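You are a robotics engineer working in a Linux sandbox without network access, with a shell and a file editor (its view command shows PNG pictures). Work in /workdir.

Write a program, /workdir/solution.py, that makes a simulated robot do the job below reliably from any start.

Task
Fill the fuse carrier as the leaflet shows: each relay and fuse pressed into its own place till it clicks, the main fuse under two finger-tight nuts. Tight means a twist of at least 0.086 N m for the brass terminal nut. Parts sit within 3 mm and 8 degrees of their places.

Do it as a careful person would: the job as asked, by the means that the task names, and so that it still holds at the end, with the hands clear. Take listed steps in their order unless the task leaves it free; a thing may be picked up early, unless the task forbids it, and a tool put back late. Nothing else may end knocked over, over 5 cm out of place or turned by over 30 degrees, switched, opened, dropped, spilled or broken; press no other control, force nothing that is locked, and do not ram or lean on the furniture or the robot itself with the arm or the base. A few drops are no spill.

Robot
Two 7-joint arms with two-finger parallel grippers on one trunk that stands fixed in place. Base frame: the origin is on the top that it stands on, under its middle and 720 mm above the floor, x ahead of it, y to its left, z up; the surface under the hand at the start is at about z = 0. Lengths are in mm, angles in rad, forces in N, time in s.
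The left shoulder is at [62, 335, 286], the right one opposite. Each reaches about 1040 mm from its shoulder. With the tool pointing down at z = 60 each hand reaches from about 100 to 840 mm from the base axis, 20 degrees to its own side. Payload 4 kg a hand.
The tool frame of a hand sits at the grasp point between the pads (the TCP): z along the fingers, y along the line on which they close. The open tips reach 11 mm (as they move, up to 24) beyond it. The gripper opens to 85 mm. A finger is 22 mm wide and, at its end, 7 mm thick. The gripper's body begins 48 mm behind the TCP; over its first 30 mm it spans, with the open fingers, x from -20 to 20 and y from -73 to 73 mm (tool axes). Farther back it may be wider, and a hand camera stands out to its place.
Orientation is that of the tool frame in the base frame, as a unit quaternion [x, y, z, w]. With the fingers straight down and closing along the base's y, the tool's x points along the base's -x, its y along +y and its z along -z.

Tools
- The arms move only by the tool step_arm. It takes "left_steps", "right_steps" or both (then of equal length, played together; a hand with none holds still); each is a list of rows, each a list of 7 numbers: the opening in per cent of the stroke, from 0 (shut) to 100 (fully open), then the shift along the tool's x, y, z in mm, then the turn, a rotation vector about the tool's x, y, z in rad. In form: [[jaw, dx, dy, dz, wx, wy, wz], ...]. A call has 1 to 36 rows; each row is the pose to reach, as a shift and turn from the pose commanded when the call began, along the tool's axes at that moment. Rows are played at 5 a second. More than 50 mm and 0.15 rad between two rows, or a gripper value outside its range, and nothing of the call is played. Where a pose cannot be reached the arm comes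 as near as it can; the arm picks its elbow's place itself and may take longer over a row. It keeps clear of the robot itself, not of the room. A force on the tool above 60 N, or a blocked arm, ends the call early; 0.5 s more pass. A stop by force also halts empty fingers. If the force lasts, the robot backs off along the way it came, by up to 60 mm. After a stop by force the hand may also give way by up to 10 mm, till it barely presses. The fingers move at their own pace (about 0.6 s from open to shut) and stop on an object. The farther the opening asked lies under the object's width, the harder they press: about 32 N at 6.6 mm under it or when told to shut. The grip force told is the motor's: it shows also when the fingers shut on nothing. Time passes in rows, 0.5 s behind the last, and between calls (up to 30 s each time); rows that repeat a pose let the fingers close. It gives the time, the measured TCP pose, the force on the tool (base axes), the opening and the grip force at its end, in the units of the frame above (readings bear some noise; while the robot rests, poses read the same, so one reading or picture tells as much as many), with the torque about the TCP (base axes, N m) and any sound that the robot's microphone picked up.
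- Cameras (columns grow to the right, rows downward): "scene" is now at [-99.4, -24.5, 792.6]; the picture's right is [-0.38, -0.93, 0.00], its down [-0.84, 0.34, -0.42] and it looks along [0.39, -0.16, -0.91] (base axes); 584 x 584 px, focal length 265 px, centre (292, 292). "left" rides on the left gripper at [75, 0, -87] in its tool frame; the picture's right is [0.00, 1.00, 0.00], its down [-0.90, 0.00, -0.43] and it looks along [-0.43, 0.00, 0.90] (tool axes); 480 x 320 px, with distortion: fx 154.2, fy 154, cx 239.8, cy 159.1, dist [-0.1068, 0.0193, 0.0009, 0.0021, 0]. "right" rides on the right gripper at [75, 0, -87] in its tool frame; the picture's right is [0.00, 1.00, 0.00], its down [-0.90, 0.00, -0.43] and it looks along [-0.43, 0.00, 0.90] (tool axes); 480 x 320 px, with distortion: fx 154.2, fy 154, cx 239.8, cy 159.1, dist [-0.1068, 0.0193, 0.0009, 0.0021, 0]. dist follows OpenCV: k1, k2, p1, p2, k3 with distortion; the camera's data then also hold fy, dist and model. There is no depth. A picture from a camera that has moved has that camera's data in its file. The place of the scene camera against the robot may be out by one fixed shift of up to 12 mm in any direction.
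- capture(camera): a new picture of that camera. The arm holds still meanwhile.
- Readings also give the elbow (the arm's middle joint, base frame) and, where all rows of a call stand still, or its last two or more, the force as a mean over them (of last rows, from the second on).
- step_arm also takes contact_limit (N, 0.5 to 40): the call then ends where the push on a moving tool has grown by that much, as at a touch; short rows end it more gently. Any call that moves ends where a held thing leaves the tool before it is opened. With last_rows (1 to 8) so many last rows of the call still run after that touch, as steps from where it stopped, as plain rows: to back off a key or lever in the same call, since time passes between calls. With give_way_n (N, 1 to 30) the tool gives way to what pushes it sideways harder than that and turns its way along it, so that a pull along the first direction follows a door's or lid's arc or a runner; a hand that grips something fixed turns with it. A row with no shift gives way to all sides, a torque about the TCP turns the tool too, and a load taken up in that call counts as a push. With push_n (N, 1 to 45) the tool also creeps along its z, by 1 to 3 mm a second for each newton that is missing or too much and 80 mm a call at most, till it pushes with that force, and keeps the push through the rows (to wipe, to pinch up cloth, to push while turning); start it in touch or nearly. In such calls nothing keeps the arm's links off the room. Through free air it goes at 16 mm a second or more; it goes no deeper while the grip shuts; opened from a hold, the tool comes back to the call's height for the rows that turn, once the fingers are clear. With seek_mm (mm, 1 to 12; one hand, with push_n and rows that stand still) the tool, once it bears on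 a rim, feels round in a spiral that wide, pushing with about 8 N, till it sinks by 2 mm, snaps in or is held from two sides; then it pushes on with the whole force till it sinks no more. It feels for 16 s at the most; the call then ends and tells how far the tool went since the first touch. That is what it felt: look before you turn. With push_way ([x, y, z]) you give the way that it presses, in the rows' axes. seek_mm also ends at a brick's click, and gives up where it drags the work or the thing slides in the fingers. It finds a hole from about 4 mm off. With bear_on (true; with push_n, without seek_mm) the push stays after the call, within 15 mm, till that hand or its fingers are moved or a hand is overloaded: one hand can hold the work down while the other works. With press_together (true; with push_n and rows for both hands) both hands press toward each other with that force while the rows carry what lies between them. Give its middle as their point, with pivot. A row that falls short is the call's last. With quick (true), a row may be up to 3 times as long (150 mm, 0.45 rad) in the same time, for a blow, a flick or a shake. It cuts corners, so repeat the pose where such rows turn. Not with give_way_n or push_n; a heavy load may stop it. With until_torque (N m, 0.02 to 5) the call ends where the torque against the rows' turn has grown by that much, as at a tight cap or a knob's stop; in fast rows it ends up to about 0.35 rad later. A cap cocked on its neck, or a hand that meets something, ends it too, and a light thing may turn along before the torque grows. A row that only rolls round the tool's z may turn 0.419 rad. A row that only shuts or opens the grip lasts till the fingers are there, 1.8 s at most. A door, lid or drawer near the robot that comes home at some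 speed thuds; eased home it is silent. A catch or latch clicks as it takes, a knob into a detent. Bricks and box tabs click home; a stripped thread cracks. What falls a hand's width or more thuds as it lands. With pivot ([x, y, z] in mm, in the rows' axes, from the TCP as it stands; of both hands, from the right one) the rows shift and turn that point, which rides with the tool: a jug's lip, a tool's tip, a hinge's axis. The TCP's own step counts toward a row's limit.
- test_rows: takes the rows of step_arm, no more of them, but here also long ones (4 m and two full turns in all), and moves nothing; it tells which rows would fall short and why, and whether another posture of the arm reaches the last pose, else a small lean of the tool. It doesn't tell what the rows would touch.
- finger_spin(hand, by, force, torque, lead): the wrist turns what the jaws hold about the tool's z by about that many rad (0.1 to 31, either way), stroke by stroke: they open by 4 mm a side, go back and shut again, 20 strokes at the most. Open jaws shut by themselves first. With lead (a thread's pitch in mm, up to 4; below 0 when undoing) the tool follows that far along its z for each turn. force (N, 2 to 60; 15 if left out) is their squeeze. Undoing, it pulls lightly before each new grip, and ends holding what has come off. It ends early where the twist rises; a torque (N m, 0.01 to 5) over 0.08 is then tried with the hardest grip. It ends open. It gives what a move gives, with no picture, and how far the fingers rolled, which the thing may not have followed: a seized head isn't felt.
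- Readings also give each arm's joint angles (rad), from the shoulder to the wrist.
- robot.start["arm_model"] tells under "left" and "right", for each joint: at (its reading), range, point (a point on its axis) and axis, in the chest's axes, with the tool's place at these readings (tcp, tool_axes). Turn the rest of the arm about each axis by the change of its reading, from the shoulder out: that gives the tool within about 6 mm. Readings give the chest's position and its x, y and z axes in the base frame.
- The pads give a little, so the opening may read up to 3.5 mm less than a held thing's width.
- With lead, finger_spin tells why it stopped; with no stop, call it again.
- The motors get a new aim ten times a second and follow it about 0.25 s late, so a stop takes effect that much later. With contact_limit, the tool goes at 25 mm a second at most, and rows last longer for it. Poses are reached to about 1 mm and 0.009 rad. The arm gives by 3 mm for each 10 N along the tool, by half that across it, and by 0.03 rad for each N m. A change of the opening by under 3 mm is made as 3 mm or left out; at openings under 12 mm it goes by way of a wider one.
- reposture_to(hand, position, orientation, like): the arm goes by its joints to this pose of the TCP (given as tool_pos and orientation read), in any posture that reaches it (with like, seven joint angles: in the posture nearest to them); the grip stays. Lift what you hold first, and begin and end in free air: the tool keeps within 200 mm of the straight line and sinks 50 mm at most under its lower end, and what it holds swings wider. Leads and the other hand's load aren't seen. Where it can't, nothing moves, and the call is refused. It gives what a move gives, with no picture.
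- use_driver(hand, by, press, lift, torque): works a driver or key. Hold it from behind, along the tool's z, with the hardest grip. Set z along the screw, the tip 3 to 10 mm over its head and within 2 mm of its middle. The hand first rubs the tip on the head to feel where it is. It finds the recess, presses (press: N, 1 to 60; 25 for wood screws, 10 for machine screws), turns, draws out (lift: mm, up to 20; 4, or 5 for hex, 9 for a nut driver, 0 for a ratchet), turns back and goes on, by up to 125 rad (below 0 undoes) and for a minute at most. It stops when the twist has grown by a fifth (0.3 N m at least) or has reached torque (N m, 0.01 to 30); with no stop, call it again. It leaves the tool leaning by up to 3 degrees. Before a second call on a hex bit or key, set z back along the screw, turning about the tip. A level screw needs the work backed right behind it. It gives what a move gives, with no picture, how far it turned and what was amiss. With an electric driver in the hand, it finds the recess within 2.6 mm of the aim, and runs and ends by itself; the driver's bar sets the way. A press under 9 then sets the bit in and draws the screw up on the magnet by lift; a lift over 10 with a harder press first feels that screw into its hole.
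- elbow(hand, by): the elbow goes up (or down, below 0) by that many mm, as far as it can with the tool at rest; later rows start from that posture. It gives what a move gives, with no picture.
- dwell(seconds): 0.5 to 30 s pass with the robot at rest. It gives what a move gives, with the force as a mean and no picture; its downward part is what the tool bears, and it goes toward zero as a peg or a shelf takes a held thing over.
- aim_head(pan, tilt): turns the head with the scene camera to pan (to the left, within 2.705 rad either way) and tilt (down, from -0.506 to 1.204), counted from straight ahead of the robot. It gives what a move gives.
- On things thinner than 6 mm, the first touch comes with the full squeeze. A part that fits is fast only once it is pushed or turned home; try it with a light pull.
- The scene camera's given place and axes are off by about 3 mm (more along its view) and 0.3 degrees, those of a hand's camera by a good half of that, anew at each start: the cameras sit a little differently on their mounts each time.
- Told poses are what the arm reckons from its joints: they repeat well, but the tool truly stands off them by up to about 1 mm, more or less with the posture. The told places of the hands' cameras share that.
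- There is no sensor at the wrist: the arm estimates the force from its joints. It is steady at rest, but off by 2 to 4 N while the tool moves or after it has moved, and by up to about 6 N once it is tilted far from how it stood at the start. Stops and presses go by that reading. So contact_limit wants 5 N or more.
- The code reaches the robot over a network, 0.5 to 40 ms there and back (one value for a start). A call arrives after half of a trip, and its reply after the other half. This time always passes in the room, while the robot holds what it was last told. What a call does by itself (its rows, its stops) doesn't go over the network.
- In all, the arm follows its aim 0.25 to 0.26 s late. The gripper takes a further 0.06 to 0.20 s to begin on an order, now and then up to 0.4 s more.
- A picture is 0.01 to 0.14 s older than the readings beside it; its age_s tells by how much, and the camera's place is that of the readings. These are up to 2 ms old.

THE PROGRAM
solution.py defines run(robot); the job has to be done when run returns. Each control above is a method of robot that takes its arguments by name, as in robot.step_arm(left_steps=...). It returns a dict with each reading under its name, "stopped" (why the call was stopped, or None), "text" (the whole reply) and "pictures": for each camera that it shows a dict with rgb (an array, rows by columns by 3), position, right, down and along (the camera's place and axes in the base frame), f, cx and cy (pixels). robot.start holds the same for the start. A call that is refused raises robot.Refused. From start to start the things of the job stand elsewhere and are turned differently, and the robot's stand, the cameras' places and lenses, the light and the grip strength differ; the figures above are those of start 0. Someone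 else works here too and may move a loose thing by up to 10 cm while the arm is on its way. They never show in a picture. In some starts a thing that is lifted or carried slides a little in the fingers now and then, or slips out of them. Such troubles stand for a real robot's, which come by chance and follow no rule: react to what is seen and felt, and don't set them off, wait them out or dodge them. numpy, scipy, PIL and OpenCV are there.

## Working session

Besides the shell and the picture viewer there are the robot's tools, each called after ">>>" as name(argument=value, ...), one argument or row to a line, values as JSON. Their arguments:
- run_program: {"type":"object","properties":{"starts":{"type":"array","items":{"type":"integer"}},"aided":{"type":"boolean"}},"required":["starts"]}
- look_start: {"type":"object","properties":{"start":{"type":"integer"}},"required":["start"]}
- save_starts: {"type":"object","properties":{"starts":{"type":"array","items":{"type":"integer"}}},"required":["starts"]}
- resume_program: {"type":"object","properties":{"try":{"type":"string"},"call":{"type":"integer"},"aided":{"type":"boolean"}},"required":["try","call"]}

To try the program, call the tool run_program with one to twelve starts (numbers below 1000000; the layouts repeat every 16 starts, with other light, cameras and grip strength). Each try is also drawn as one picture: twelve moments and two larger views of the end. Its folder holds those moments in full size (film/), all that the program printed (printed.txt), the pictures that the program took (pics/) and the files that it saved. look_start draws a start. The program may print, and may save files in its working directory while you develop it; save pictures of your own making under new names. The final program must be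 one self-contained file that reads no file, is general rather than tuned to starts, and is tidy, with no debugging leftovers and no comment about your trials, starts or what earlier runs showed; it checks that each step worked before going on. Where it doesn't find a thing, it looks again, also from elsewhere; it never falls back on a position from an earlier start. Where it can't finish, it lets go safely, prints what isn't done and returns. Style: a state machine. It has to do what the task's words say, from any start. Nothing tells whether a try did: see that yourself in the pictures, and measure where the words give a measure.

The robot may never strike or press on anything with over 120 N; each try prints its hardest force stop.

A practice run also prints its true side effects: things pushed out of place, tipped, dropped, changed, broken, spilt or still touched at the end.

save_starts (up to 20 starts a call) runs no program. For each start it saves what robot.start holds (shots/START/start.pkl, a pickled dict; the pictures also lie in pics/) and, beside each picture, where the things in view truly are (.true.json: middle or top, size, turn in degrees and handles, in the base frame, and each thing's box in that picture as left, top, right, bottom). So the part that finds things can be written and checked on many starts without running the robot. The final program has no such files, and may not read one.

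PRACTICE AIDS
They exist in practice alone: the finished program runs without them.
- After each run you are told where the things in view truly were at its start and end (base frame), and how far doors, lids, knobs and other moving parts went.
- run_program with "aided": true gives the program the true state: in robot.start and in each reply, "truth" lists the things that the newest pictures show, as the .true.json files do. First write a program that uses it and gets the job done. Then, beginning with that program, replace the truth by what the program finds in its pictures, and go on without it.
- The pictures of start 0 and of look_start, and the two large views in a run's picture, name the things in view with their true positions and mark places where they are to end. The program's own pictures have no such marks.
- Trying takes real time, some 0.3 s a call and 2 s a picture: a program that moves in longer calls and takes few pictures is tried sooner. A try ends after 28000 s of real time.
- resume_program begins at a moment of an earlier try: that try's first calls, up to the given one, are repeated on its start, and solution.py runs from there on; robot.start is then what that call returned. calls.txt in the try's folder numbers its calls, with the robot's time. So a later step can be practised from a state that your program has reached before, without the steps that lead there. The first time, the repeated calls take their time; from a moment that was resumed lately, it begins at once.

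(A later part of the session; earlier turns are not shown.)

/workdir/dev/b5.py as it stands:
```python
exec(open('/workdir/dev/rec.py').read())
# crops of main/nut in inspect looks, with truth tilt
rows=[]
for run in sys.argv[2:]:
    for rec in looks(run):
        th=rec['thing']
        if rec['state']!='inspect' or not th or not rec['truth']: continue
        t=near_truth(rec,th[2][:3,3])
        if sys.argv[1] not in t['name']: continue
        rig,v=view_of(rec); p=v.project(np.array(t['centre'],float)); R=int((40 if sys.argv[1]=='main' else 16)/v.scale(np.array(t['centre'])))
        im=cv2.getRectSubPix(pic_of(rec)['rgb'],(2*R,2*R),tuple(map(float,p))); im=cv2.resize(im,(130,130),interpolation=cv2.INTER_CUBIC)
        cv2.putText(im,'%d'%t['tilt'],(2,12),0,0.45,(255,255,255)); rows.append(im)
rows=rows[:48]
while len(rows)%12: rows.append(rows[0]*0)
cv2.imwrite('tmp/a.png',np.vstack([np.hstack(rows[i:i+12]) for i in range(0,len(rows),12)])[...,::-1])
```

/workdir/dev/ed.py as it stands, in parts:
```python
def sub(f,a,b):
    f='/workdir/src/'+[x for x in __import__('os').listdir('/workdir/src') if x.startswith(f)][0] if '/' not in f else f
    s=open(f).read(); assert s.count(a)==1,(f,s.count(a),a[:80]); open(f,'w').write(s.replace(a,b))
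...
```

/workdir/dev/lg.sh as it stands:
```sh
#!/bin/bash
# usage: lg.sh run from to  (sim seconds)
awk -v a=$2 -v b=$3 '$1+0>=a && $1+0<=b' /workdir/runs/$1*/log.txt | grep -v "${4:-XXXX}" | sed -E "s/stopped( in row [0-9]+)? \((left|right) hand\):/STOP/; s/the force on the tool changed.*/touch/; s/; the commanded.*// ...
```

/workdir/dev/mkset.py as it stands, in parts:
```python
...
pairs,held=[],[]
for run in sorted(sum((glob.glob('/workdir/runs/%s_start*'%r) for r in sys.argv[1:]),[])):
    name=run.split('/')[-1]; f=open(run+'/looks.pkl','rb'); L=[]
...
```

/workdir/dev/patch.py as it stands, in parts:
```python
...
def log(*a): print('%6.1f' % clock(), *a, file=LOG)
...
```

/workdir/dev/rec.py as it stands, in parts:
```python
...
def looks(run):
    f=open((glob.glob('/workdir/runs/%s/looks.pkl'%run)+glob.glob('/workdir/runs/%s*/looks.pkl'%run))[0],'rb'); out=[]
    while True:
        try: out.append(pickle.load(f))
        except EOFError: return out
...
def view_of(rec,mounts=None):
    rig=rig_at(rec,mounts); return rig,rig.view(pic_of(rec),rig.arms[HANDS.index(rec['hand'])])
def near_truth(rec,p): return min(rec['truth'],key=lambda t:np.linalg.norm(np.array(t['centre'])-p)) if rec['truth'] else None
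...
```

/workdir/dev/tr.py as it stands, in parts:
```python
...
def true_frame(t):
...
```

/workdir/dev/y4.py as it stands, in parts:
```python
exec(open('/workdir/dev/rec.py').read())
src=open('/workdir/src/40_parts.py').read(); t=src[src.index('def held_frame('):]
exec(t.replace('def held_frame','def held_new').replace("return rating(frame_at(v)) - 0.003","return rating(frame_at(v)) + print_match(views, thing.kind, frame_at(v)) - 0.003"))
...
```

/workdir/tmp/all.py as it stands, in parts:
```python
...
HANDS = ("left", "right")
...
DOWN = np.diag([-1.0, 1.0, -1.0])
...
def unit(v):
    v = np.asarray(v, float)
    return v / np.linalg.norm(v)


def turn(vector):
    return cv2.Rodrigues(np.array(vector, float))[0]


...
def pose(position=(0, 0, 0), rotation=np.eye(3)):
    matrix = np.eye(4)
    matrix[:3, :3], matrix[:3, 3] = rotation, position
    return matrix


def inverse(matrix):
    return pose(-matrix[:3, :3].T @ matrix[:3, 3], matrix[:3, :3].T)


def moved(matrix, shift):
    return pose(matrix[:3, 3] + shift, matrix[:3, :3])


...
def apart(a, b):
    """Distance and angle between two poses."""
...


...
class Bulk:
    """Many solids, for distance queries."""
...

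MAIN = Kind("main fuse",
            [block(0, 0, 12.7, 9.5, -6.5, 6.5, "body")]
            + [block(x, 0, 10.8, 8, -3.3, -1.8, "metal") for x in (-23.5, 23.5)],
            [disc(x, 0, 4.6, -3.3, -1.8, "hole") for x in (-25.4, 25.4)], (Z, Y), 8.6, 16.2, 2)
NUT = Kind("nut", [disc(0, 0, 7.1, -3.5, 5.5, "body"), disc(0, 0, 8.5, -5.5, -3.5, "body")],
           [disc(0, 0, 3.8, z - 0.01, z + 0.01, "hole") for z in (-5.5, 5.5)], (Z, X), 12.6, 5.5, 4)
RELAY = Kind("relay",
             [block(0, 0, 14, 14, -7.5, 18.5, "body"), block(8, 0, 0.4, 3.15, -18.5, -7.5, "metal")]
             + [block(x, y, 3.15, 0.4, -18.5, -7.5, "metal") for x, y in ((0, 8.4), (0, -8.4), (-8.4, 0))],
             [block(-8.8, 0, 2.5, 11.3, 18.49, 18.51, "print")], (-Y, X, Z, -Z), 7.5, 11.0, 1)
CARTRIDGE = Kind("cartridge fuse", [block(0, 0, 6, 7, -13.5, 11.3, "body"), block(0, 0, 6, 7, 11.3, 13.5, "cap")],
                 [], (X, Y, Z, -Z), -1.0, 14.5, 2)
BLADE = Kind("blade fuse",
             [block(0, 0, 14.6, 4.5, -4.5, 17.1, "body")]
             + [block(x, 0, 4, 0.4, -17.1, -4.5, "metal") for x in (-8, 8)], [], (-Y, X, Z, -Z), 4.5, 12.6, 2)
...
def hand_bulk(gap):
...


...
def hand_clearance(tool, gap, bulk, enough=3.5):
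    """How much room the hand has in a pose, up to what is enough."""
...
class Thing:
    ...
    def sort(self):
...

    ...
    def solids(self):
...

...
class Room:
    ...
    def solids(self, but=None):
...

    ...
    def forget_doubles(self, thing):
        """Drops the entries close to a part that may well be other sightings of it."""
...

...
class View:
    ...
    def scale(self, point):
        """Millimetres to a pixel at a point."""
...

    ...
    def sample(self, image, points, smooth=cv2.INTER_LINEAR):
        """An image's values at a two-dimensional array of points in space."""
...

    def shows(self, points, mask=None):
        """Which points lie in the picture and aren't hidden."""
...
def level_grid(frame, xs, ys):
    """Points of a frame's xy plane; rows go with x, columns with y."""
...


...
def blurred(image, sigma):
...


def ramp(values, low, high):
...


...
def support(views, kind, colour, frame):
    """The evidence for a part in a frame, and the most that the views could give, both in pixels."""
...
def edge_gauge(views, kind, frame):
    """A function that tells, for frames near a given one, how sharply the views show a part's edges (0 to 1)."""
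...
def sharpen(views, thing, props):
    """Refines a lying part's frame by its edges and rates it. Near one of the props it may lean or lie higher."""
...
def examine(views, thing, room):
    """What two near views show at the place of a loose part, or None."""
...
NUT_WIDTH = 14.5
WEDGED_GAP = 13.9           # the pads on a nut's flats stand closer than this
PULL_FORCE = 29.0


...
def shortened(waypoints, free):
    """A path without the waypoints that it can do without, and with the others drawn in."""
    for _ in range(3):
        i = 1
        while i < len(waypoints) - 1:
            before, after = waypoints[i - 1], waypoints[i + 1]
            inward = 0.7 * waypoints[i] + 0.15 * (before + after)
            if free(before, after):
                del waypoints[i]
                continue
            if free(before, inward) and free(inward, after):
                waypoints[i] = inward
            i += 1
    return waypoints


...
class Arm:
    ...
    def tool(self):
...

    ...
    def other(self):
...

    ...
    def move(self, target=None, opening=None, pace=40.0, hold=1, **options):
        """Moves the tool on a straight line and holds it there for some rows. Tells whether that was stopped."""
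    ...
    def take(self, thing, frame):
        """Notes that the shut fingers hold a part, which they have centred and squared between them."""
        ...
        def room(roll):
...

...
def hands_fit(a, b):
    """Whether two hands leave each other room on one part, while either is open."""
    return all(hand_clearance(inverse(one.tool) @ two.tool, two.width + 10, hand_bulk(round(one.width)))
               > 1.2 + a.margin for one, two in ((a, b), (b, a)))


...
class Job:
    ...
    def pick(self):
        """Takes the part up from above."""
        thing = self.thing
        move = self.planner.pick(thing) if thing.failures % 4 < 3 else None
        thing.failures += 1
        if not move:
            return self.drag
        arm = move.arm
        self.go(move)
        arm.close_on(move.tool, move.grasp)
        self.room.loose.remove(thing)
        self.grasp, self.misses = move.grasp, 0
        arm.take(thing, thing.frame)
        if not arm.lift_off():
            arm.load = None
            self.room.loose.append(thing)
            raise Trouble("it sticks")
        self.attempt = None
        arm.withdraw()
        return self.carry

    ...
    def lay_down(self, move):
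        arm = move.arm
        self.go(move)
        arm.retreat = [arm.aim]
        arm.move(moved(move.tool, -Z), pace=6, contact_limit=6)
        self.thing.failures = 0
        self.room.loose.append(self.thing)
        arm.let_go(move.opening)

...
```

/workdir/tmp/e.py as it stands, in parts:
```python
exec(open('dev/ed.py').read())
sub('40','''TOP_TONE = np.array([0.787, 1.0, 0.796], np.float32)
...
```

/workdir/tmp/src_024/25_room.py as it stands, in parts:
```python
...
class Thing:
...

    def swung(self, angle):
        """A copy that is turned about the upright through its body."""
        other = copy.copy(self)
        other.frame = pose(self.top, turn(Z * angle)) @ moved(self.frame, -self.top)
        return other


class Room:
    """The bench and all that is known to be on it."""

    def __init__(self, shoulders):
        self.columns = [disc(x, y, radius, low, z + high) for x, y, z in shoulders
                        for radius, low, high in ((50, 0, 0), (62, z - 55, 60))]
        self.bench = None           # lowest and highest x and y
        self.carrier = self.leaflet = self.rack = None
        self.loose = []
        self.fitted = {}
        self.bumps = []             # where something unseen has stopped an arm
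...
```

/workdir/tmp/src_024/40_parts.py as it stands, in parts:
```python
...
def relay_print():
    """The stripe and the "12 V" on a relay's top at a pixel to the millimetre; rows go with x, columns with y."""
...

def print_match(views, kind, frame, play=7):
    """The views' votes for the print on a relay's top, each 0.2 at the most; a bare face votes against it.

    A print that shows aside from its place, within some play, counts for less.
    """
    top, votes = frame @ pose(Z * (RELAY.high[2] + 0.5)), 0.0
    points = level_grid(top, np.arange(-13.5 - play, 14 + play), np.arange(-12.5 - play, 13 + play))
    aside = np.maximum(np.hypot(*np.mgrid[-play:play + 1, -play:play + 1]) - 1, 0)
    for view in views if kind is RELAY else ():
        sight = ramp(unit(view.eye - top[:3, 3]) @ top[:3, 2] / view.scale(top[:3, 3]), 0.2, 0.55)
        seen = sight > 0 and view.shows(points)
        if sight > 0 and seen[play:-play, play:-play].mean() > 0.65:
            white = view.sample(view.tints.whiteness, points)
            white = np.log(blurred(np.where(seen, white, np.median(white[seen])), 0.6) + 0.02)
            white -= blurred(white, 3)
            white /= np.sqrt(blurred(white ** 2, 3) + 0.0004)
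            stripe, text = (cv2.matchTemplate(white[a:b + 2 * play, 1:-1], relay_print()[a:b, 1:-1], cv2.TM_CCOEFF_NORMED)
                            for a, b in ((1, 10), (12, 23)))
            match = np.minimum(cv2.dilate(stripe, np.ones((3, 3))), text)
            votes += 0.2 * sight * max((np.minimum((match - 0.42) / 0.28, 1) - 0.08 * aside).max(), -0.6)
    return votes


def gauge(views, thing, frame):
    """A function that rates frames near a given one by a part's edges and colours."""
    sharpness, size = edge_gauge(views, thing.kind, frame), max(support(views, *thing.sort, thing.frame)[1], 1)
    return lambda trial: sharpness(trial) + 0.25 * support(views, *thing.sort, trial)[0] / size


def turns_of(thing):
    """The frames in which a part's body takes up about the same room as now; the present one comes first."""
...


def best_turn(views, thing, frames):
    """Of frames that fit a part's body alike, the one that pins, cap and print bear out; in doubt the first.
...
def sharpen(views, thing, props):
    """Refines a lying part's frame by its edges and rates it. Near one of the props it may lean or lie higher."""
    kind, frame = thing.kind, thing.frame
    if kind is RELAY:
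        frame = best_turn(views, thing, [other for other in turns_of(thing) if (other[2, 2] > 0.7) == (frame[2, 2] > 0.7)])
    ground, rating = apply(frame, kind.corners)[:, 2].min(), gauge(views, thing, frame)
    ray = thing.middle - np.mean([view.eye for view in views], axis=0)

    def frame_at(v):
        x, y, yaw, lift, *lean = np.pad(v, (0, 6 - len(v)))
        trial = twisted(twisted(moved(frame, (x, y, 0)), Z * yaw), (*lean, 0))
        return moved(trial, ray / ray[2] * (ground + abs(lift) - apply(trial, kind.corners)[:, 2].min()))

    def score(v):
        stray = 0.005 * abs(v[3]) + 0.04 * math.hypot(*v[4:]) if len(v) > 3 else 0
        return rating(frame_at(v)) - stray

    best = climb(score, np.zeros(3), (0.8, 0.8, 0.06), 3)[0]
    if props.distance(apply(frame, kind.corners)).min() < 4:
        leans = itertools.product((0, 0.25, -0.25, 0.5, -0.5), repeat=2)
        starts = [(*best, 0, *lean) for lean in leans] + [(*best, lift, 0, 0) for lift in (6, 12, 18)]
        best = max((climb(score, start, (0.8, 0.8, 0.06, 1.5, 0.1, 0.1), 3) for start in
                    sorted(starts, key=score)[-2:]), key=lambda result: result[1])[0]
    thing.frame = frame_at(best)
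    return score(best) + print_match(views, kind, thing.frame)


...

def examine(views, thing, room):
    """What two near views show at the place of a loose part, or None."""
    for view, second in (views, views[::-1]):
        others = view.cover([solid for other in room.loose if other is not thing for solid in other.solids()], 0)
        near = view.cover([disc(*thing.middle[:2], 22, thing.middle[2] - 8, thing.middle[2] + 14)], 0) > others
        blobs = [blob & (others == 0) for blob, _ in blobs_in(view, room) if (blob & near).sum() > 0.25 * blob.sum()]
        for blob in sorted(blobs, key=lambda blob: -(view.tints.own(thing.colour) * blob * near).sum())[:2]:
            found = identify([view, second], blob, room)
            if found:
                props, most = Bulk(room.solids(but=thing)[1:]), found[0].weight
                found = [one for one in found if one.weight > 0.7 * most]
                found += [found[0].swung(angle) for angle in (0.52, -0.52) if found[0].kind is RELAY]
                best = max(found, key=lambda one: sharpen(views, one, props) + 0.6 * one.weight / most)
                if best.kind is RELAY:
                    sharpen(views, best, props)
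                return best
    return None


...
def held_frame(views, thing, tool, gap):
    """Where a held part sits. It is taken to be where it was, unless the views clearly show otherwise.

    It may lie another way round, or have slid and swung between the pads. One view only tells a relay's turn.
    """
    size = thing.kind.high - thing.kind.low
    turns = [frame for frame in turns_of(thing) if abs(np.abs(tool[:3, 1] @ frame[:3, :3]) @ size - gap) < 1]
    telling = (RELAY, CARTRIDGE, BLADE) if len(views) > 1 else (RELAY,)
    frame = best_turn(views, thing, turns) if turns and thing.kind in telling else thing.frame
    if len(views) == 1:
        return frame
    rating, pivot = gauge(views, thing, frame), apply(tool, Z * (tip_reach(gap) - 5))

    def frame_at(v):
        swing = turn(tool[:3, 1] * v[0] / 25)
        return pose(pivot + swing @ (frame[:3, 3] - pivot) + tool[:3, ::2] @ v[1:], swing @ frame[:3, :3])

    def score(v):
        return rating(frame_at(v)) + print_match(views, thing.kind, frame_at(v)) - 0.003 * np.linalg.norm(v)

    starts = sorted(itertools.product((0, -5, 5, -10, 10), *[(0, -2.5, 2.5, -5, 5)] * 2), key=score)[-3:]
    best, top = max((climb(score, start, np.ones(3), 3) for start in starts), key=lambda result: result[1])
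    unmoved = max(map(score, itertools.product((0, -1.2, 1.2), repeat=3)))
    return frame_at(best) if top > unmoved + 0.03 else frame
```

View /workdir/tmp/a.png

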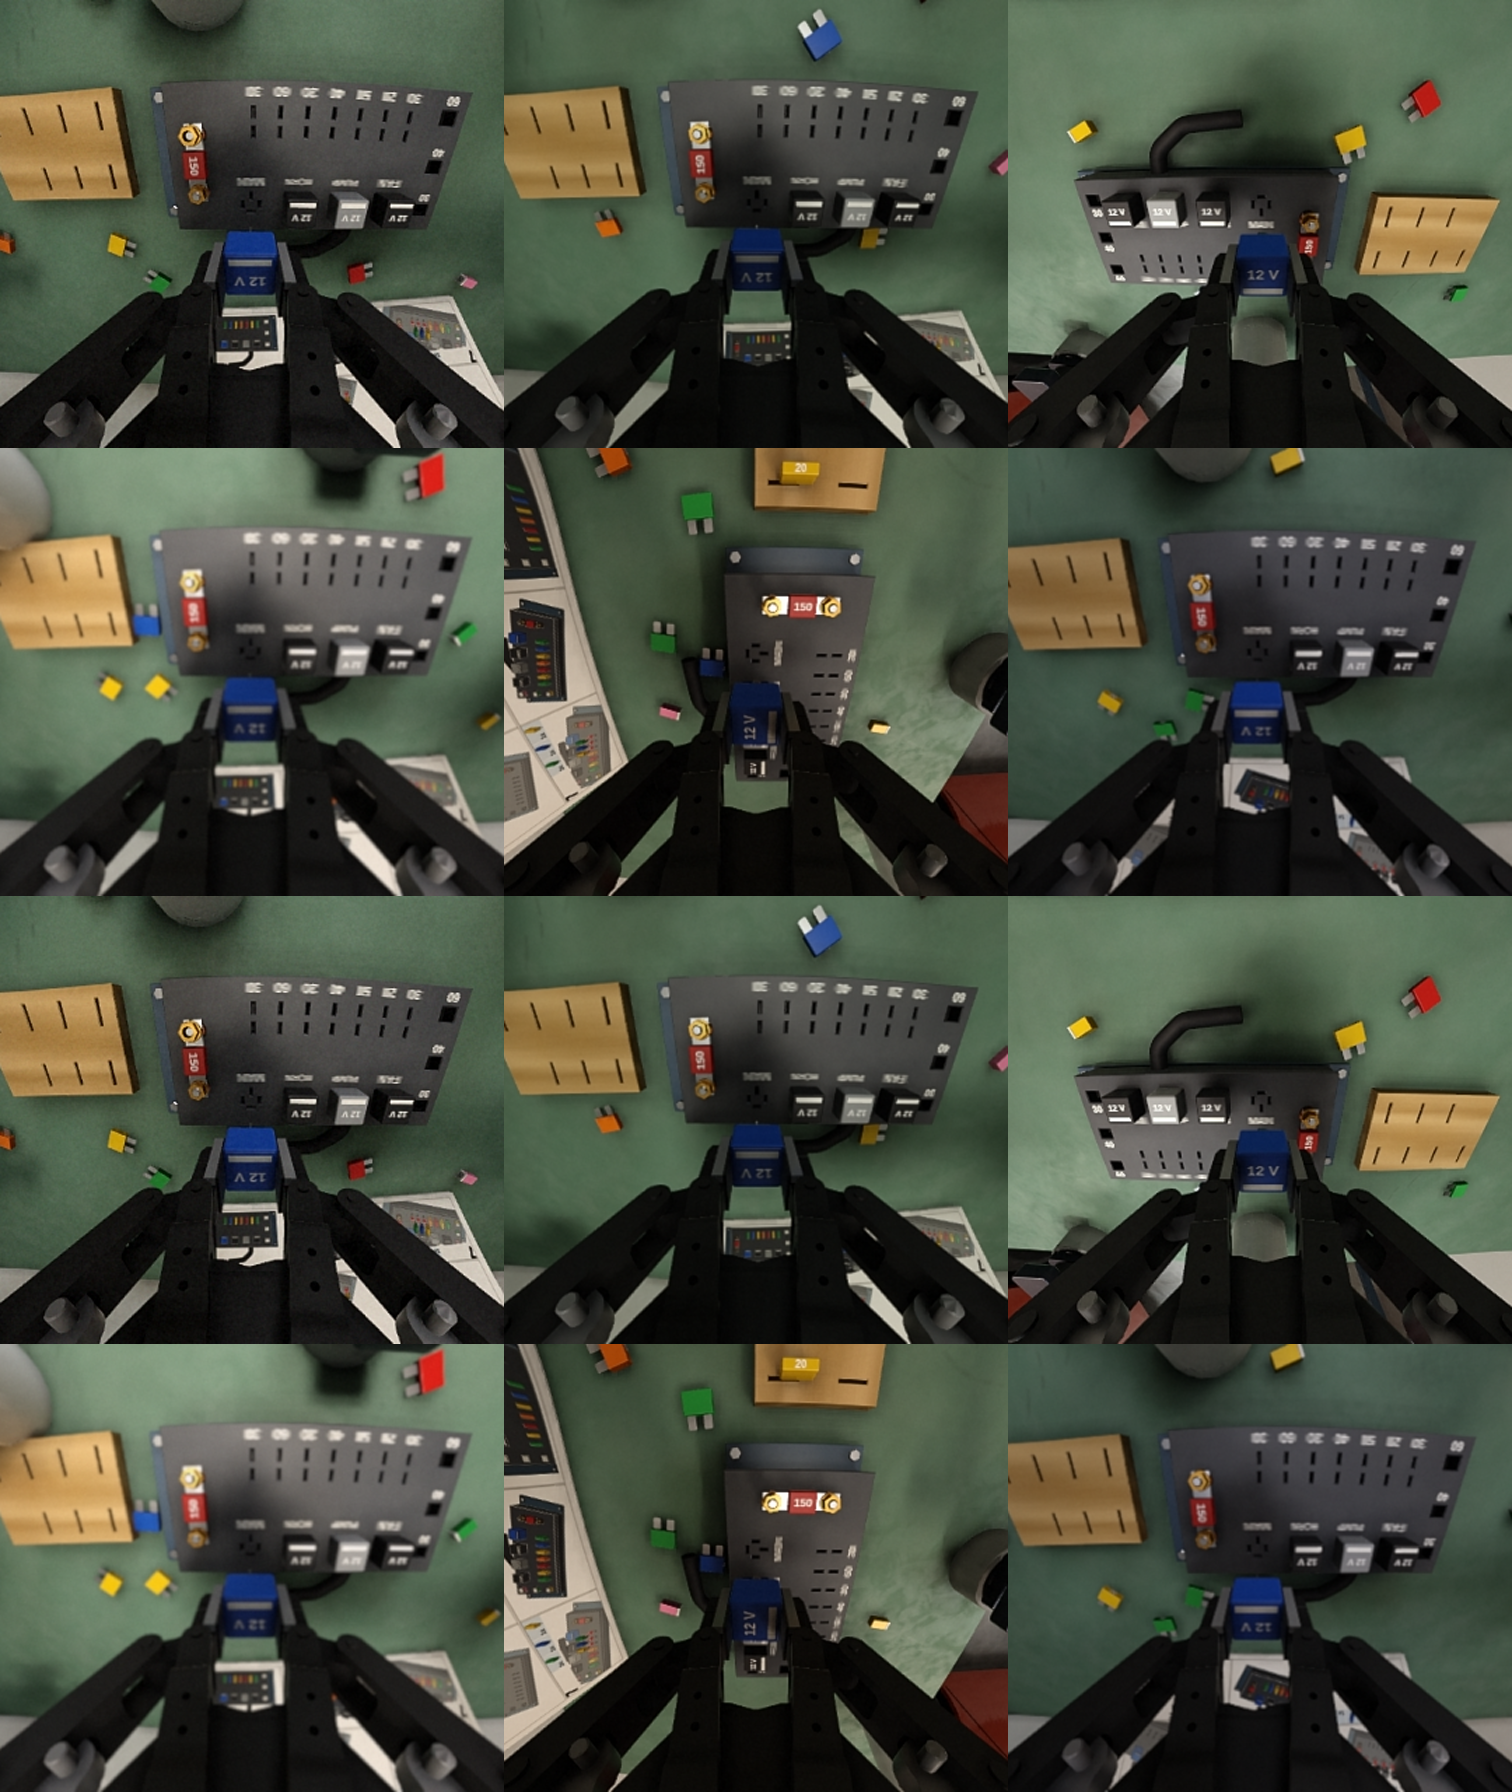

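```bash
cd /workdir && sed -i '1i import sys' dev/b5.py && W=180 dev/lg.sh 028_start0 96 104 | tail -3;  python3 dev/b5.py nut 028_start2 028_start4 028_start6 028_start1 && cp tmp/a.png tmp/b.png && python3 dev/b5.py main 028_start2 028_start6 028_start0 && python3 -c "
import cv2,numpy as np
cv2.imwrite('/workdir/tmp/c.png',np.vstack([cv2.imread('/workdir/tmp/b.png'),cv2.imread('/workdir/tmp/a.png')]))"; ls -la tmp/c.png
```

```text
 98.5 #45 R l 0 [303.7 158.9 101.2] gap 18.8 F [-1.5 -2.1 -1.2] j7 -1.39 span 1.05 off 0.01 dt 3.9
 101.0 #46 R l 0 [380.3 149.6 100.2] gap 18.8 F [0.1 -0.2 -0.3] j7 -1.51 span 0.72 off 0.01 dt 2.5
 103.3 #47 s l 13 cl6 [380. 149.3 63.4] gap 18.8 F [-1. -0.9 1.9] j7 -1.44 STOP touch
-rw-r--r-- 1 agent agent 688426 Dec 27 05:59 tmp/c.png
```

View /workdir/tmp/c.png

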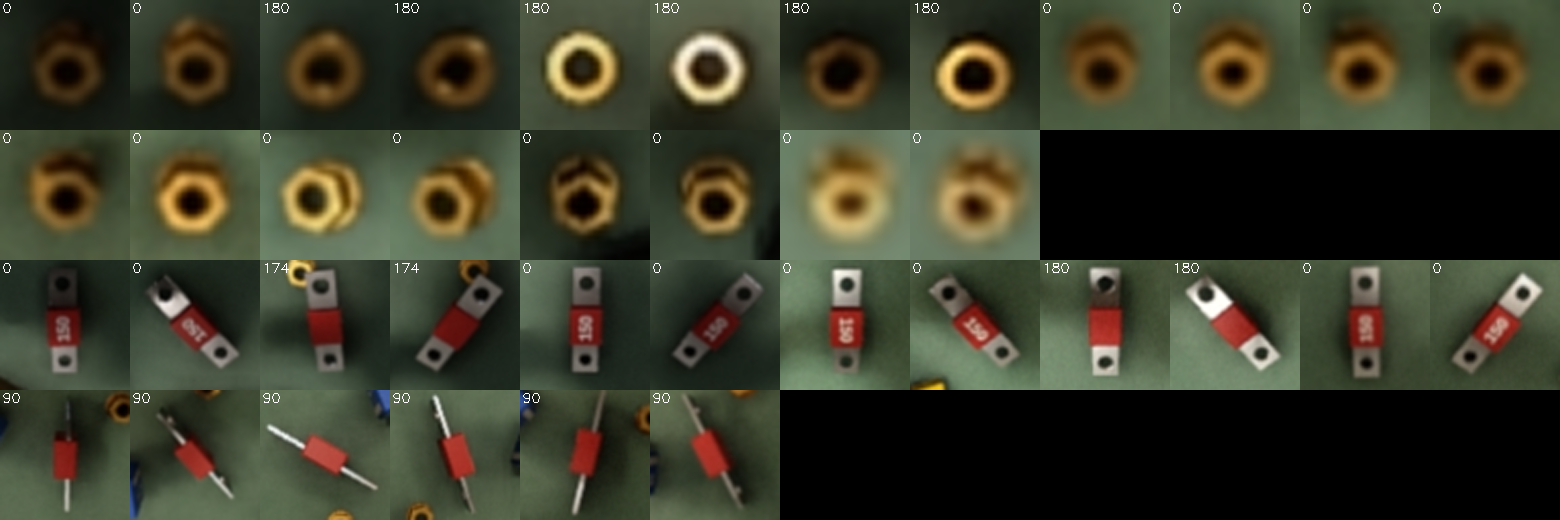

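```bash
cd /workdir && cat > dev/b6.py <<'EOF'
import sys
exec(open('/workdir/dev/rec.py').read())
OVER=pose(rotation=turn(X*math.pi))
out=[]
for d in sorted(sum([glob.glob('/workdir/runs/%s_start*'%r) for r in sys.argv[2:]],[])):
    run=d.split('/')[-1]; L=looks(run)
    for a,b in zip(L,L[1:]):
        if a['state']!='inspect' or b['state']!='inspect' or b['call']-a['call']!=2 or not a['thing']: continue
        th=a['thing']
        if th[0]!={'nut':'nut','main':'main fuse'}[sys.argv[1]]: continue
        t=near_truth(a,th[2][:3,3]) or {'name':'','tilt':-1,'centre':(0,0,0)}
        tilt=t['tilt'] if np.linalg.norm(np.array(t['centre'])-th[2][:3,3])<12 and sys.argv[1] in t['name'] else -1
        _,va=view_of(a); rig,vb=view_of(b); room=rig.room
        thing=min(room.loose,key=lambda x:np.linalg.norm(x.middle-th[2][:3,3])); room.forget_doubles(thing)
        f=examine([va,vb],thing,room)
        if not f or f.kind.name!=th[0] or abs(f.frame[2,2])<0.7: continue
        if f.frame[2,2]<0: f.frame=f.frame@OVER
        props=Bulk(room.solids(but=thing)[1:])
        if f.kind is NUT:
            s=[]
            for fr in (f.frame,f.frame@OVER):
                g=copy.copy(f); g.frame=fr; sc=sharpen([va,vb],g,props); tot,most=support([va,vb],NUT,'brass',g.frame)
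                s.append((edge_gauge([va,vb],NUT,g.frame)(g.frame),tot,tot/most))
            out.append((tilt,round(s[1][0]-s[0][0],3),round(s[1][1]/s[0][1],2),round(s[1][2]-s[0][2],3),run))
        else:
            pts=level_grid(f.frame@pose(Z*6.5),np.arange(-9,10),np.arange(-6,7)); r=[]
            for v in (va,vb):
                ok=v.shows(pts)
                if ok.mean()>0.8: g,i=np.percentile(v.sample(v.tints.whiteness,pts)[ok],(15,85)); r.append((round(float(i/(g+0.03)),1),round(float(i-g),2)))
            out.append((tilt,max(r),min(r),run))
out.sort(key=lambda o:o[1]); print(len(out))
for o in (out[-14:] if sys.argv[1]=='nut' else out[:12]): print(o)
EOF
(python3 dev/b6.py nut 028 027 023 > tmp/o1.txt 2>&1 &  python3 dev/b6.py main 028 027 023 > tmp/o2.txt 2>&1; wait); cat tmp/o1.txt tmp/o2.txt | sed 's/np.float64//g' | cut -c1-150
```

```text
61
(0, 0.007, 0.93, -0.091, '028_start9')
(0, 0.008, 1.0, -0.024, '023_start51')
(0, 0.008, 0.99, -0.038, '027_start76')
(0, 0.009, 0.96, -0.059, '027_start79')
(0, 0.013, 0.98, -0.045, '027_start51')
(0, 0.015, 1.12, -0.023, '023_start70')
(0, 0.017, 0.96, -0.051, '027_start81')
(0, 0.018, 0.95, -0.091, '027_start51')
(0, 0.021, 0.89, -0.142, '023_start69')
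(0, 0.024, 1.01, -0.015, '027_start85')
(-1, 0.052, 1.08, 0.044, '028_start2')
(180, 0.06, 1.07, 0.032, '028_start2')
(180, 0.076, 1.09, 0.012, '028_start2')
(180, 0.081, 1.08, 0.053, '028_start2')
40
(-1, (1.1, 0.04), (1.0, 0.03), '028_start9')
(174, (1.2, 0.07), (1.0, 0.02), '028_start2')
(180, (1.5, 0.21), (1.4, 0.15), '028_start6')
(-1, (1.7, 0.19), (1.4, 0.15), '028_start1')
(0, (2.0, 0.93), (1.8, 0.91), '027_start79')
(0, (2.2, 0.79), (2.2, 0.7), '027_start80')
(0, (2.4, 0.95), (1.9, 0.82), '023_start63')
(0, (2.6, 1.18), (2.4, 1.03), '027_start76')
(0, (2.7, 0.73), (2.3, 0.79), '023_start69')
(0, (3.0, 1.09), (2.7, 1.13), '027_start71')
(0, (3.1, 0.85), (2.2, 0.75), '027_start59')
(0, (3.2, 0.88), (2.2, 0.78), '023_start59')
```

```bash
cd /workdir && python3 - <<'EOF'
exec(open('dev/ed.py').read())
s=open('src/40_parts.py').read()
a=s.index('def print_match('); b=s.index('def gauge(')
s=s[:a]+'''def read_relay(view, top, play=7):
    """How well a face shows a relay's print. A print that lies aside from its place, within some play, counts less."""
    points = level_grid(top, np.arange(-13.5 - play, 14 + play), np.arange(-12.5 - play, 13 + play))
    seen = view.shows(points)
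    if seen[play:-play, play:-play].mean() <= 0.65:
        return 0.0
    white = view.sample(view.tints.whiteness, points)
    white = np.log(blurred(np.where(seen, white, np.median(white[seen])), 0.6) + 0.02)
    white -= blurred(white, 3)
    white /= np.sqrt(blurred(white ** 2, 3) + 0.0004)
    stripe, text = (cv2.matchTemplate(white[a:b + 2 * play, 1:-1], relay_print()[a:b, 1:-1], cv2.TM_CCOEFF_NORMED)
                    for a, b in ((1, 10), (12, 23)))
    match = np.minimum(cv2.dilate(stripe, np.ones((3, 3))), text)
    aside = np.maximum(np.hypot(*np.mgrid[-play:play + 1, -play:play + 1]) - 1, 0)
    return (np.minimum((match - 0.42) / 0.28, 1) - 0.08 * aside).max()


def read_main_fuse(view, top):
    """How well a face shows white figures on the main fuse's red, be it in shadow or in glare."""
    points = level_grid(top, np.arange(-9, 10), np.arange(-6, 7))
    seen = view.shows(points)
    if seen.mean() <= 0.65:
        return 0.0
    ground, ink = np.percentile(view.sample(view.tints.whiteness, points)[seen], (15, 85))
    return max((ink / (ground + 0.03) - 1.9) / 0.5, (ink - ground - 0.45) / 0.25)


READERS = {RELAY: read_relay, MAIN: read_main_fuse}


def print_match(views, kind, frame):
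    """The views' votes for the print on a part's top, each 0.2 at the most; a bare face votes against it."""
    top, votes = frame @ pose(Z * (kind.high[2] + 0.5)), 0.0
    for view in views if kind in READERS else ():
        sight = ramp(unit(view.eye - top[:3, 3]) @ top[:3, 2] / view.scale(top[:3, 3]), 0.2, 0.55)
        if sight > 0:
            votes += 0.2 * sight * np.clip(READERS[kind](view, top), -0.6, 1)
    return votes


'''+s[b:]
open('src/40_parts.py','w').write(s)
sub('40','''    if kind is RELAY:
        frame = best_turn(views, thing, [other for other in turns_of(thing) if (other[2, 2] > 0.7) == (frame[2, 2] > 0.7)])
''','''    if kind in READERS:
        alike = [other for other in turns_of(thing) if kind is MAIN or (other[2, 2] > 0.7) == (frame[2, 2] > 0.7)]
        frame = best_turn(views, thing, alike)
''')
sub('40','''                found += [found[0].swung(angle) for angle in (0.52, -0.52) if found[0].kind is RELAY]
                best = max(found, key=lambda one: sharpen(views, one, props) + 0.6 * one.weight / most)
''','''                found += rivals_of(found[0])
                best = max(found, key=lambda one: sharpen(views, one, props) + 0.6 * one.weight / most)
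''')
sub('40','''def examine(views, thing, room):''','''def rivals_of(thing):
    """Copies of a part that its colours hardly tell from it: a relay turned by a little, a nut upside down."""
    rivals = [copy.copy(thing) for _ in range({RELAY: 2, NUT: 1}.get(thing.kind, 0))]
    for rival, angle in zip(rivals, (0.52, -0.52)):
        if thing.kind is RELAY:
            rival.frame = pose(thing.top, turn(Z * angle)) @ moved(thing.frame, -thing.top)
        else:
            rival.frame, rival.weight = thing.frame @ pose(rotation=DOWN), thing.weight * 0.935
    return rivals


def examine(views, thing, room):''')
sub('40','''    It may lie another way round, or have slid and swung between the pads. One view only tells a relay's turn.''','''    It may lie another way round, or have slid and swung between the pads. One view only tells a print's turn.''')
sub('40','''    telling = (RELAY, CARTRIDGE, BLADE) if len(views) > 1 else (RELAY,)
''','''    telling = (*READERS, CARTRIDGE, BLADE) if len(views) > 1 else READERS
''')
s=open('src/25_room.py').read()
a=s.index('\n    def swung('); b=s.index('\n\nclass Room')
open('src/25_room.py','w').write(s[:a]+s[b:])
sub('50','''    return all(hand_clearance(inverse(one.tool) @ two.tool, two.width + 10, hand_bulk(round(one.width)))
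               > 1.2 + a.margin for one, two in ((a, b), (b, a)))''','''    return all(hand_clearance(inverse(one.tool) @ two.tool, two.width + play, hand_bulk(round(one.width)))
               > 1.2 + a.margin for one, two, play in ((a, b, 10), (b, a, 10), (a, b, 0)))''')
sub('50','''on one part, while either is open."""''','''on one part, both shut and while either is open."""''')
sub('60','''        arm.move(moved(move.tool, -Z), pace=6, contact_limit=6)
        self.thing.failures = 0
''','''        for _ in range(3):
            if arm.tool[2, 3] > move.tool[2, 3] + 2:
                arm.move(moved(move.tool, -Z), pace=6, contact_limit=6)
        self.thing.failures = 0
''')
sub('60','''        self.grasp, self.misses = move.grasp, 0
        arm.take(thing, thing.frame)
''','''        self.grasp, self.misses = move.grasp, 0
        if thing.kind is NUT and thing.frame[2, 2] < -0.7 and arm.gap < FLANGE_GAP:
            thing.frame = thing.frame @ pose(rotation=DOWN)
        arm.take(thing, thing.frame)
''')
sub('45','''WEDGED_GAP = 13.9           # the pads on a nut's flats stand closer than this
''','''WEDGED_GAP = 13.9           # the pads on a nut's flats stand closer than this
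FLANGE_GAP = 15.15          # and on its flange, when it is upside down, farther apart than this
''')
EOF
tail -8 src/25_room.py | head -3; grep -n -A3 "def solids(self):" src/25_room.py
cat > dev/b7.py <<'EOF'
import sys
exec(open('/workdir/dev/rec.py').read())
n=0
for d in sorted(sum([glob.glob('/workdir/runs/%s_start*'%r) for r in sys.argv[2:]],[])):
    run=d.split('/')[-1]; L=looks(run)
    for a,b in zip(L,L[1:]):
        th=a['thing']
        if not th: continue
        t=near_truth(a,th[2][:3,3]) or {'name':'','tilt':-1,'centre':(0,0,0),'yaw':0}
        if np.linalg.norm(np.array(t['centre'])-th[2][:3,3])>14: t={'name':'?','tilt':-1,'yaw':0}
        if sys.argv[1]=='ex' and a['state']=='inspect'==b['state'] and b['call']-a['call']==2 and (th[0] in('nut','main fuse') or 'main' in t['name'] or 'nut' in t['name']):
            _,va=view_of(a); rig,vb=view_of(b); room=rig.room
            thing=min(room.loose,key=lambda x:np.linalg.norm(x.middle-th[2][:3,3])); room.forget_doubles(thing)
            f=examine([va,vb],thing,room); n+=1
            if f and f.kind in (NUT,MAIN) and f.frame[2,2]>0.9 and t['tilt']<20: continue
            if 'main' in t['name'] or 'nut' in t['name'] or f and f.kind in (NUT,MAIN): print(run,a['n'],f and (f.name,f.frame[:3,2].round(2)),t['name'],t['tilt'],t['yaw'],true_frame(t)[:3,2].round(2) if 'centre' in t and t['name'] else '')
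        if sys.argv[1]=='held' and a['state']=='line_up' and th[0]=='main fuse':
            rig,v=view_of(a); arm=rig.arms[HANDS.index(a['hand'])]; thing=arm.load; n+=1
            top=thing.frame@pose(Z*7); f=held_frame([v],thing,arm.tool,arm.gap)
            r=read_main_fuse(v,top)
            if r<1.5 or f[2,2]<0.7 or apart(f,thing.frame)[1]>0.1: print(run,a['n'],round(r,2),round(print_match([v],MAIN,thing.frame),2),f[2,2].round(2),round(apart(f,thing.frame)[1],1),t['tilt'])
print(n)
EOF
(python3 dev/b7.py ex 028 027 023 > tmp/o1.txt 2>&1 &  python3 dev/b7.py held 028 027 023 020 > tmp/o2.txt 2>&1; wait); cat tmp/o1.txt tmp/o2.txt | sed 's/np.float64//g' | cut -c1-170
```

```text
        return ((flat > self.bench[0] + margin) & (flat < self.bench[1] - margin)).all(axis=-1)

    def tops(self):
34:    def solids(self):
35-        return placed(self.kind.solids, self.frame)
36-
37-
027_start70 13 ('yellow cartridge fuse', array([-1. , -0.2,  0. ])) brass terminal nut 0 58.0 [0. 0. 1.]
027_start70 28 None brass terminal nut 0 58.0 [0. 0. 1.]
027_start71 174 ('brass nut', array([-1. , -0.1, -0.2])) ? -1 0 
028_start0 17 ('red main fuse', array([-0.8,  0.6, -0. ])) main fuse 90 -34.0 [0. 0. 1.]
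028_start0 34 ('red blade fuse', array([0.6, 0.8, 0. ])) main fuse 90 -34.0 [0. 0. 1.]
028_start0 48 ('red main fuse', array([ 0.8, -0.6,  0. ])) main fuse 90 -34.0 [0. 0. 1.]
028_start1 15 ('red main fuse', array([ 0.,  0., -1.])) ? -1 0 
028_start2 12 ('red main fuse', array([-0. ,  0.1, -1. ])) main fuse 174 47.0 [0. 0. 1.]
028_start2 28 ('brass nut', array([ 0.,  0., -1.])) brass terminal nut 180 -71.0 [0. 0. 1.]
028_start2 34 ('brass nut', array([0., 0., 1.])) brass terminal nut 180 68.0 [0. 0. 1.]
028_start2 40 ('brass nut', array([ 0.,  0., -1.])) brass terminal nut 180 67.0 [0. 0. 1.]
028_start2 46 ('brass nut', array([ 0.,  0., -1.])) ? -1 0 
028_start6 12 ('red main fuse', array([ 0.,  0., -1.])) main fuse 180 0.0 [0. 0. 1.]
028_start9 16 ('red main fuse', array([ 0.,  0., -1.])) ? -1 0 
117
027_start71 11 1.46 0.2 1.0 0.0 0
028_start0 54 -1.56 -0.12 -1.0 3.1 179
028_start9 18 -1.62 -0.12 -1.0 3.1 180
43
```

```bash
cd /workdir && cat dev/z5.py | head -20; W=170 dev/lg.sh 027_start70 93 800 "#[0-9]* " | grep "examine\|nut m\|gone brass" | cut -c1-170 | head -40; python3 dev/z5.py 027_start70 13 28
```

```text
# usage: z5.py run look...  -> whole pictures with the furniture drawn in
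import sys
exec(open('/workdir/dev/rec.py').read())
L=looks(sys.argv[1]); ims=[]
for n in map(int,sys.argv[2:]):
    rig,v=view_of(L[n]); im=np.clip(255*(v.rgb/255)**0.7,0,255).astype(np.uint8); im=cv2.resize(im,None,fx=1.5,fy=1.5,interpolation=cv2.INTER_CUBIC)
    for s in rig.room.furniture():
        cc=s.corners(); m=len(cc)//2
        for ring in (cc[:m],cc[m:]):
            pts=np.vstack([np.linspace(a,b,12) for a,b in zip(ring,np.roll(ring,-1,0))]); p=((v.project(pts)+.5)*1.5-.5).round().astype(np.int32)
            for q in p[::2]: cv2.circle(im,tuple(map(int,q)),1,(255,255,0),-1)
    cv2.putText(im,'%d %s'%(n,v.eye.round()),(2,12),0,.45,(255,0,0),1); ims.append(im)
print(rig.room.carrier[:3,3],rig.room.leaflet[:3,3],turn_of(rig.room.leaflet[:3,:3]).round(2).tolist(),rig.room.rack[:3,3])
save('a',grid(ims,2))
 113.1 examine brass nut [82.6 13.7 8.5] -> brass nut m0.55 at [81.5 15.5 5.5] z[0.0, 0.0, 1.0] | err [0.5 0.5 -0.5] yaw 58.0 tilt 0
 113.1 - gone brass nut [81.5 15.5 5.5]
 122.5 examine yellow cartridge fuse [185.3 -91. 6. ] -> yellow cartridge fuse m0.97 at [185.3 -91.4 6. ] z[-0.15, 0.99, 0.0] | err [0.3 -1.4 0. ] yaw -171.0 tilt 90
 122.5 + new brass nut m0.91 at [80.6 13. 5.5] z[0.0, 0.0, 1.0] | err [-0.4 -2. -0.5] yaw 58.0 tilt 0
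 130.6 examine brass nut [80.6 13. 5.5] -> yellow cartridge fuse m0.75 at [72.5 13.1 6. ] z[-0.98, -0.2, 0.0] | brass terminal nut err [-8.5 -1.9 0. ] yaw 58.0 tilt 0 WRO
 144.3 examine yellow blade fuse [349.7 -231. 4.5] -> yellow blade fuse m0.98 at [350.8 -226.7 9. ] z[0.78, -0.58, -0.24] | err [-0.2 0.3 -1. ] yaw -37.0 tilt 109
 151.9 examine yellow blade fuse [414.3 -423.1 4.5] -> yellow blade fuse m1.03 at [413.9 -422.6 4.5] z[-1.0, -0.04, 0.0] | err [-0.1 0.4 -0.5] yaw 2.0 tilt 90
 160.7 examine orange blade fuse [267.3 -237.8 17.1] -> orange blade fuse m0.90 at [270.6 -238. 8.9] z[-0.01, -0.98, -0.2] | err [0.6 -0. 2.9] yaw -90.0 tilt 95
 171.2 examine yellow cartridge fuse [321.1 315.6 13.5] -> brass nut m0.61 at [317.3 316.2 5.5] z[0.0, 0.0, 1.0] | err [0.3 0.2 -0.5] yaw -163.0 tilt 0
 195.7 grip moved [0. 0. 0.] turned [0. -0. 0.] brass nut m0.61 at [247.8 -181.3 148.6] z[0.0, -0.0, 1.0] | err [0.8 -1.3 -0.4] yaw -60.0 tilt 2 x[-0.0, 1.0, 0.0]
 382.0 + new brass nut m0.77 at [80.3 15.5 5.5] z[0.0, 0.0, 1.0] | err [-0.7 0.5 -0.5] yaw 58.0 tilt 0
 393.2 examine brass nut [80.3 15.5 5.5] -> None
 466.7 examine yellow blade fuse [413.9 -422.6 4.5] -> yellow blade fuse m0.99 at [413.7 -423. 4.5] z[-1.0, -0.03, 0.0] | err [-0.3 0. -0.5] yaw 2.0 tilt 90
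 472.3 examine yellow blade fuse [350.8 -226.7 9. ] -> yellow blade fuse m0.97 at [350.1 -227.5 10.3] z[0.77, -0.59, -0.25] | err [-0.9 -0.5 0.3] yaw -37.0 tilt 109
 483.2 examine yellow cartridge fuse [185.3 -91.4 6. ] -> yellow cartridge fuse m0.93 at [185.4 -90.5 6. ] z[-0.13, 0.99, 0.0] | err [0.4 -0.5 0. ] yaw -171.0 tilt 90
 488.3 examine orange blade fuse [263. -232.1 17.1] -> orange blade fuse m0.96 at [269.3 -238.9 5.3] z[0.01, -1.0, -0.03] | err [-0.7 -0.9 -0.7] yaw -90.0 tilt 95
 495.9 examine orange blade fuse [269.3 -238.9 5.3] -> orange blade fuse m0.98 at [269.9 -238.5 6. ] z[0.01, -1.0, -0.03] | err [-0.1 -0.5 0. ] yaw -90.0 tilt 95
 556.0 examine yellow blade fuse [413.7 -423. 4.5] -> yellow blade fuse m0.97 at [413.6 -422.8 4.5] z[-1.0, -0.05, 0.0] | err [-0.4 0.2 -0.5] yaw 2.0 tilt 90
 564.7 examine orange blade fuse [269.9 -238.5 6. ] -> orange blade fuse m0.41 at [270.8 -237.2 8.6] z[-0.0, -0.97, -0.25] | err [0.8 0.8 2.6] yaw -90.0 tilt 95
 573.9 examine yellow blade fuse [350.1 -227.5 10.3] -> yellow blade fuse m0.97 at [350.3 -227.7 10.2] z[0.77, -0.58, -0.28] | err [-0.7 -0.7 0.2] yaw -37.0 tilt 109
 583.2 examine yellow cartridge fuse [185.4 -90.5 6. ] -> yellow cartridge fuse m0.94 at [186.1 -90.9 6. ] z[-0.13, 0.99, 0.0] | err [1.1 -0.9 0. ] yaw -171.0 tilt 90
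 583.2 + new brass nut m0.98 at [81.1 15. 5.5] z[0.0, 0.0, 1.0] | err [0.1 0. -0.5] yaw 58.0 tilt 0
 596.6 examine brass nut [81.1 15. 5.5] -> brass nut m0.88 at [81.9 14. 5.5] z[0.0, 0.0, 1.0] | err [0.9 -1. -0.5] yaw 58.0 tilt 0
 615.7 grip moved [0. 0. 0.] turned [-0. 0. 0.] brass nut m0.88 at [298.7 -182.5 148.8] z[-0.0, 0.0, 1.0] | err [1.7 -0.5 -0.2] yaw 26.0 tilt 2 x[1.0, 0.0, 0.0]
[273.2 -74.3  42. ] [511.2 -21.3   0. ] [0.0, 0.0, 0.04] [ 259.1 -352.3   18. ]
```

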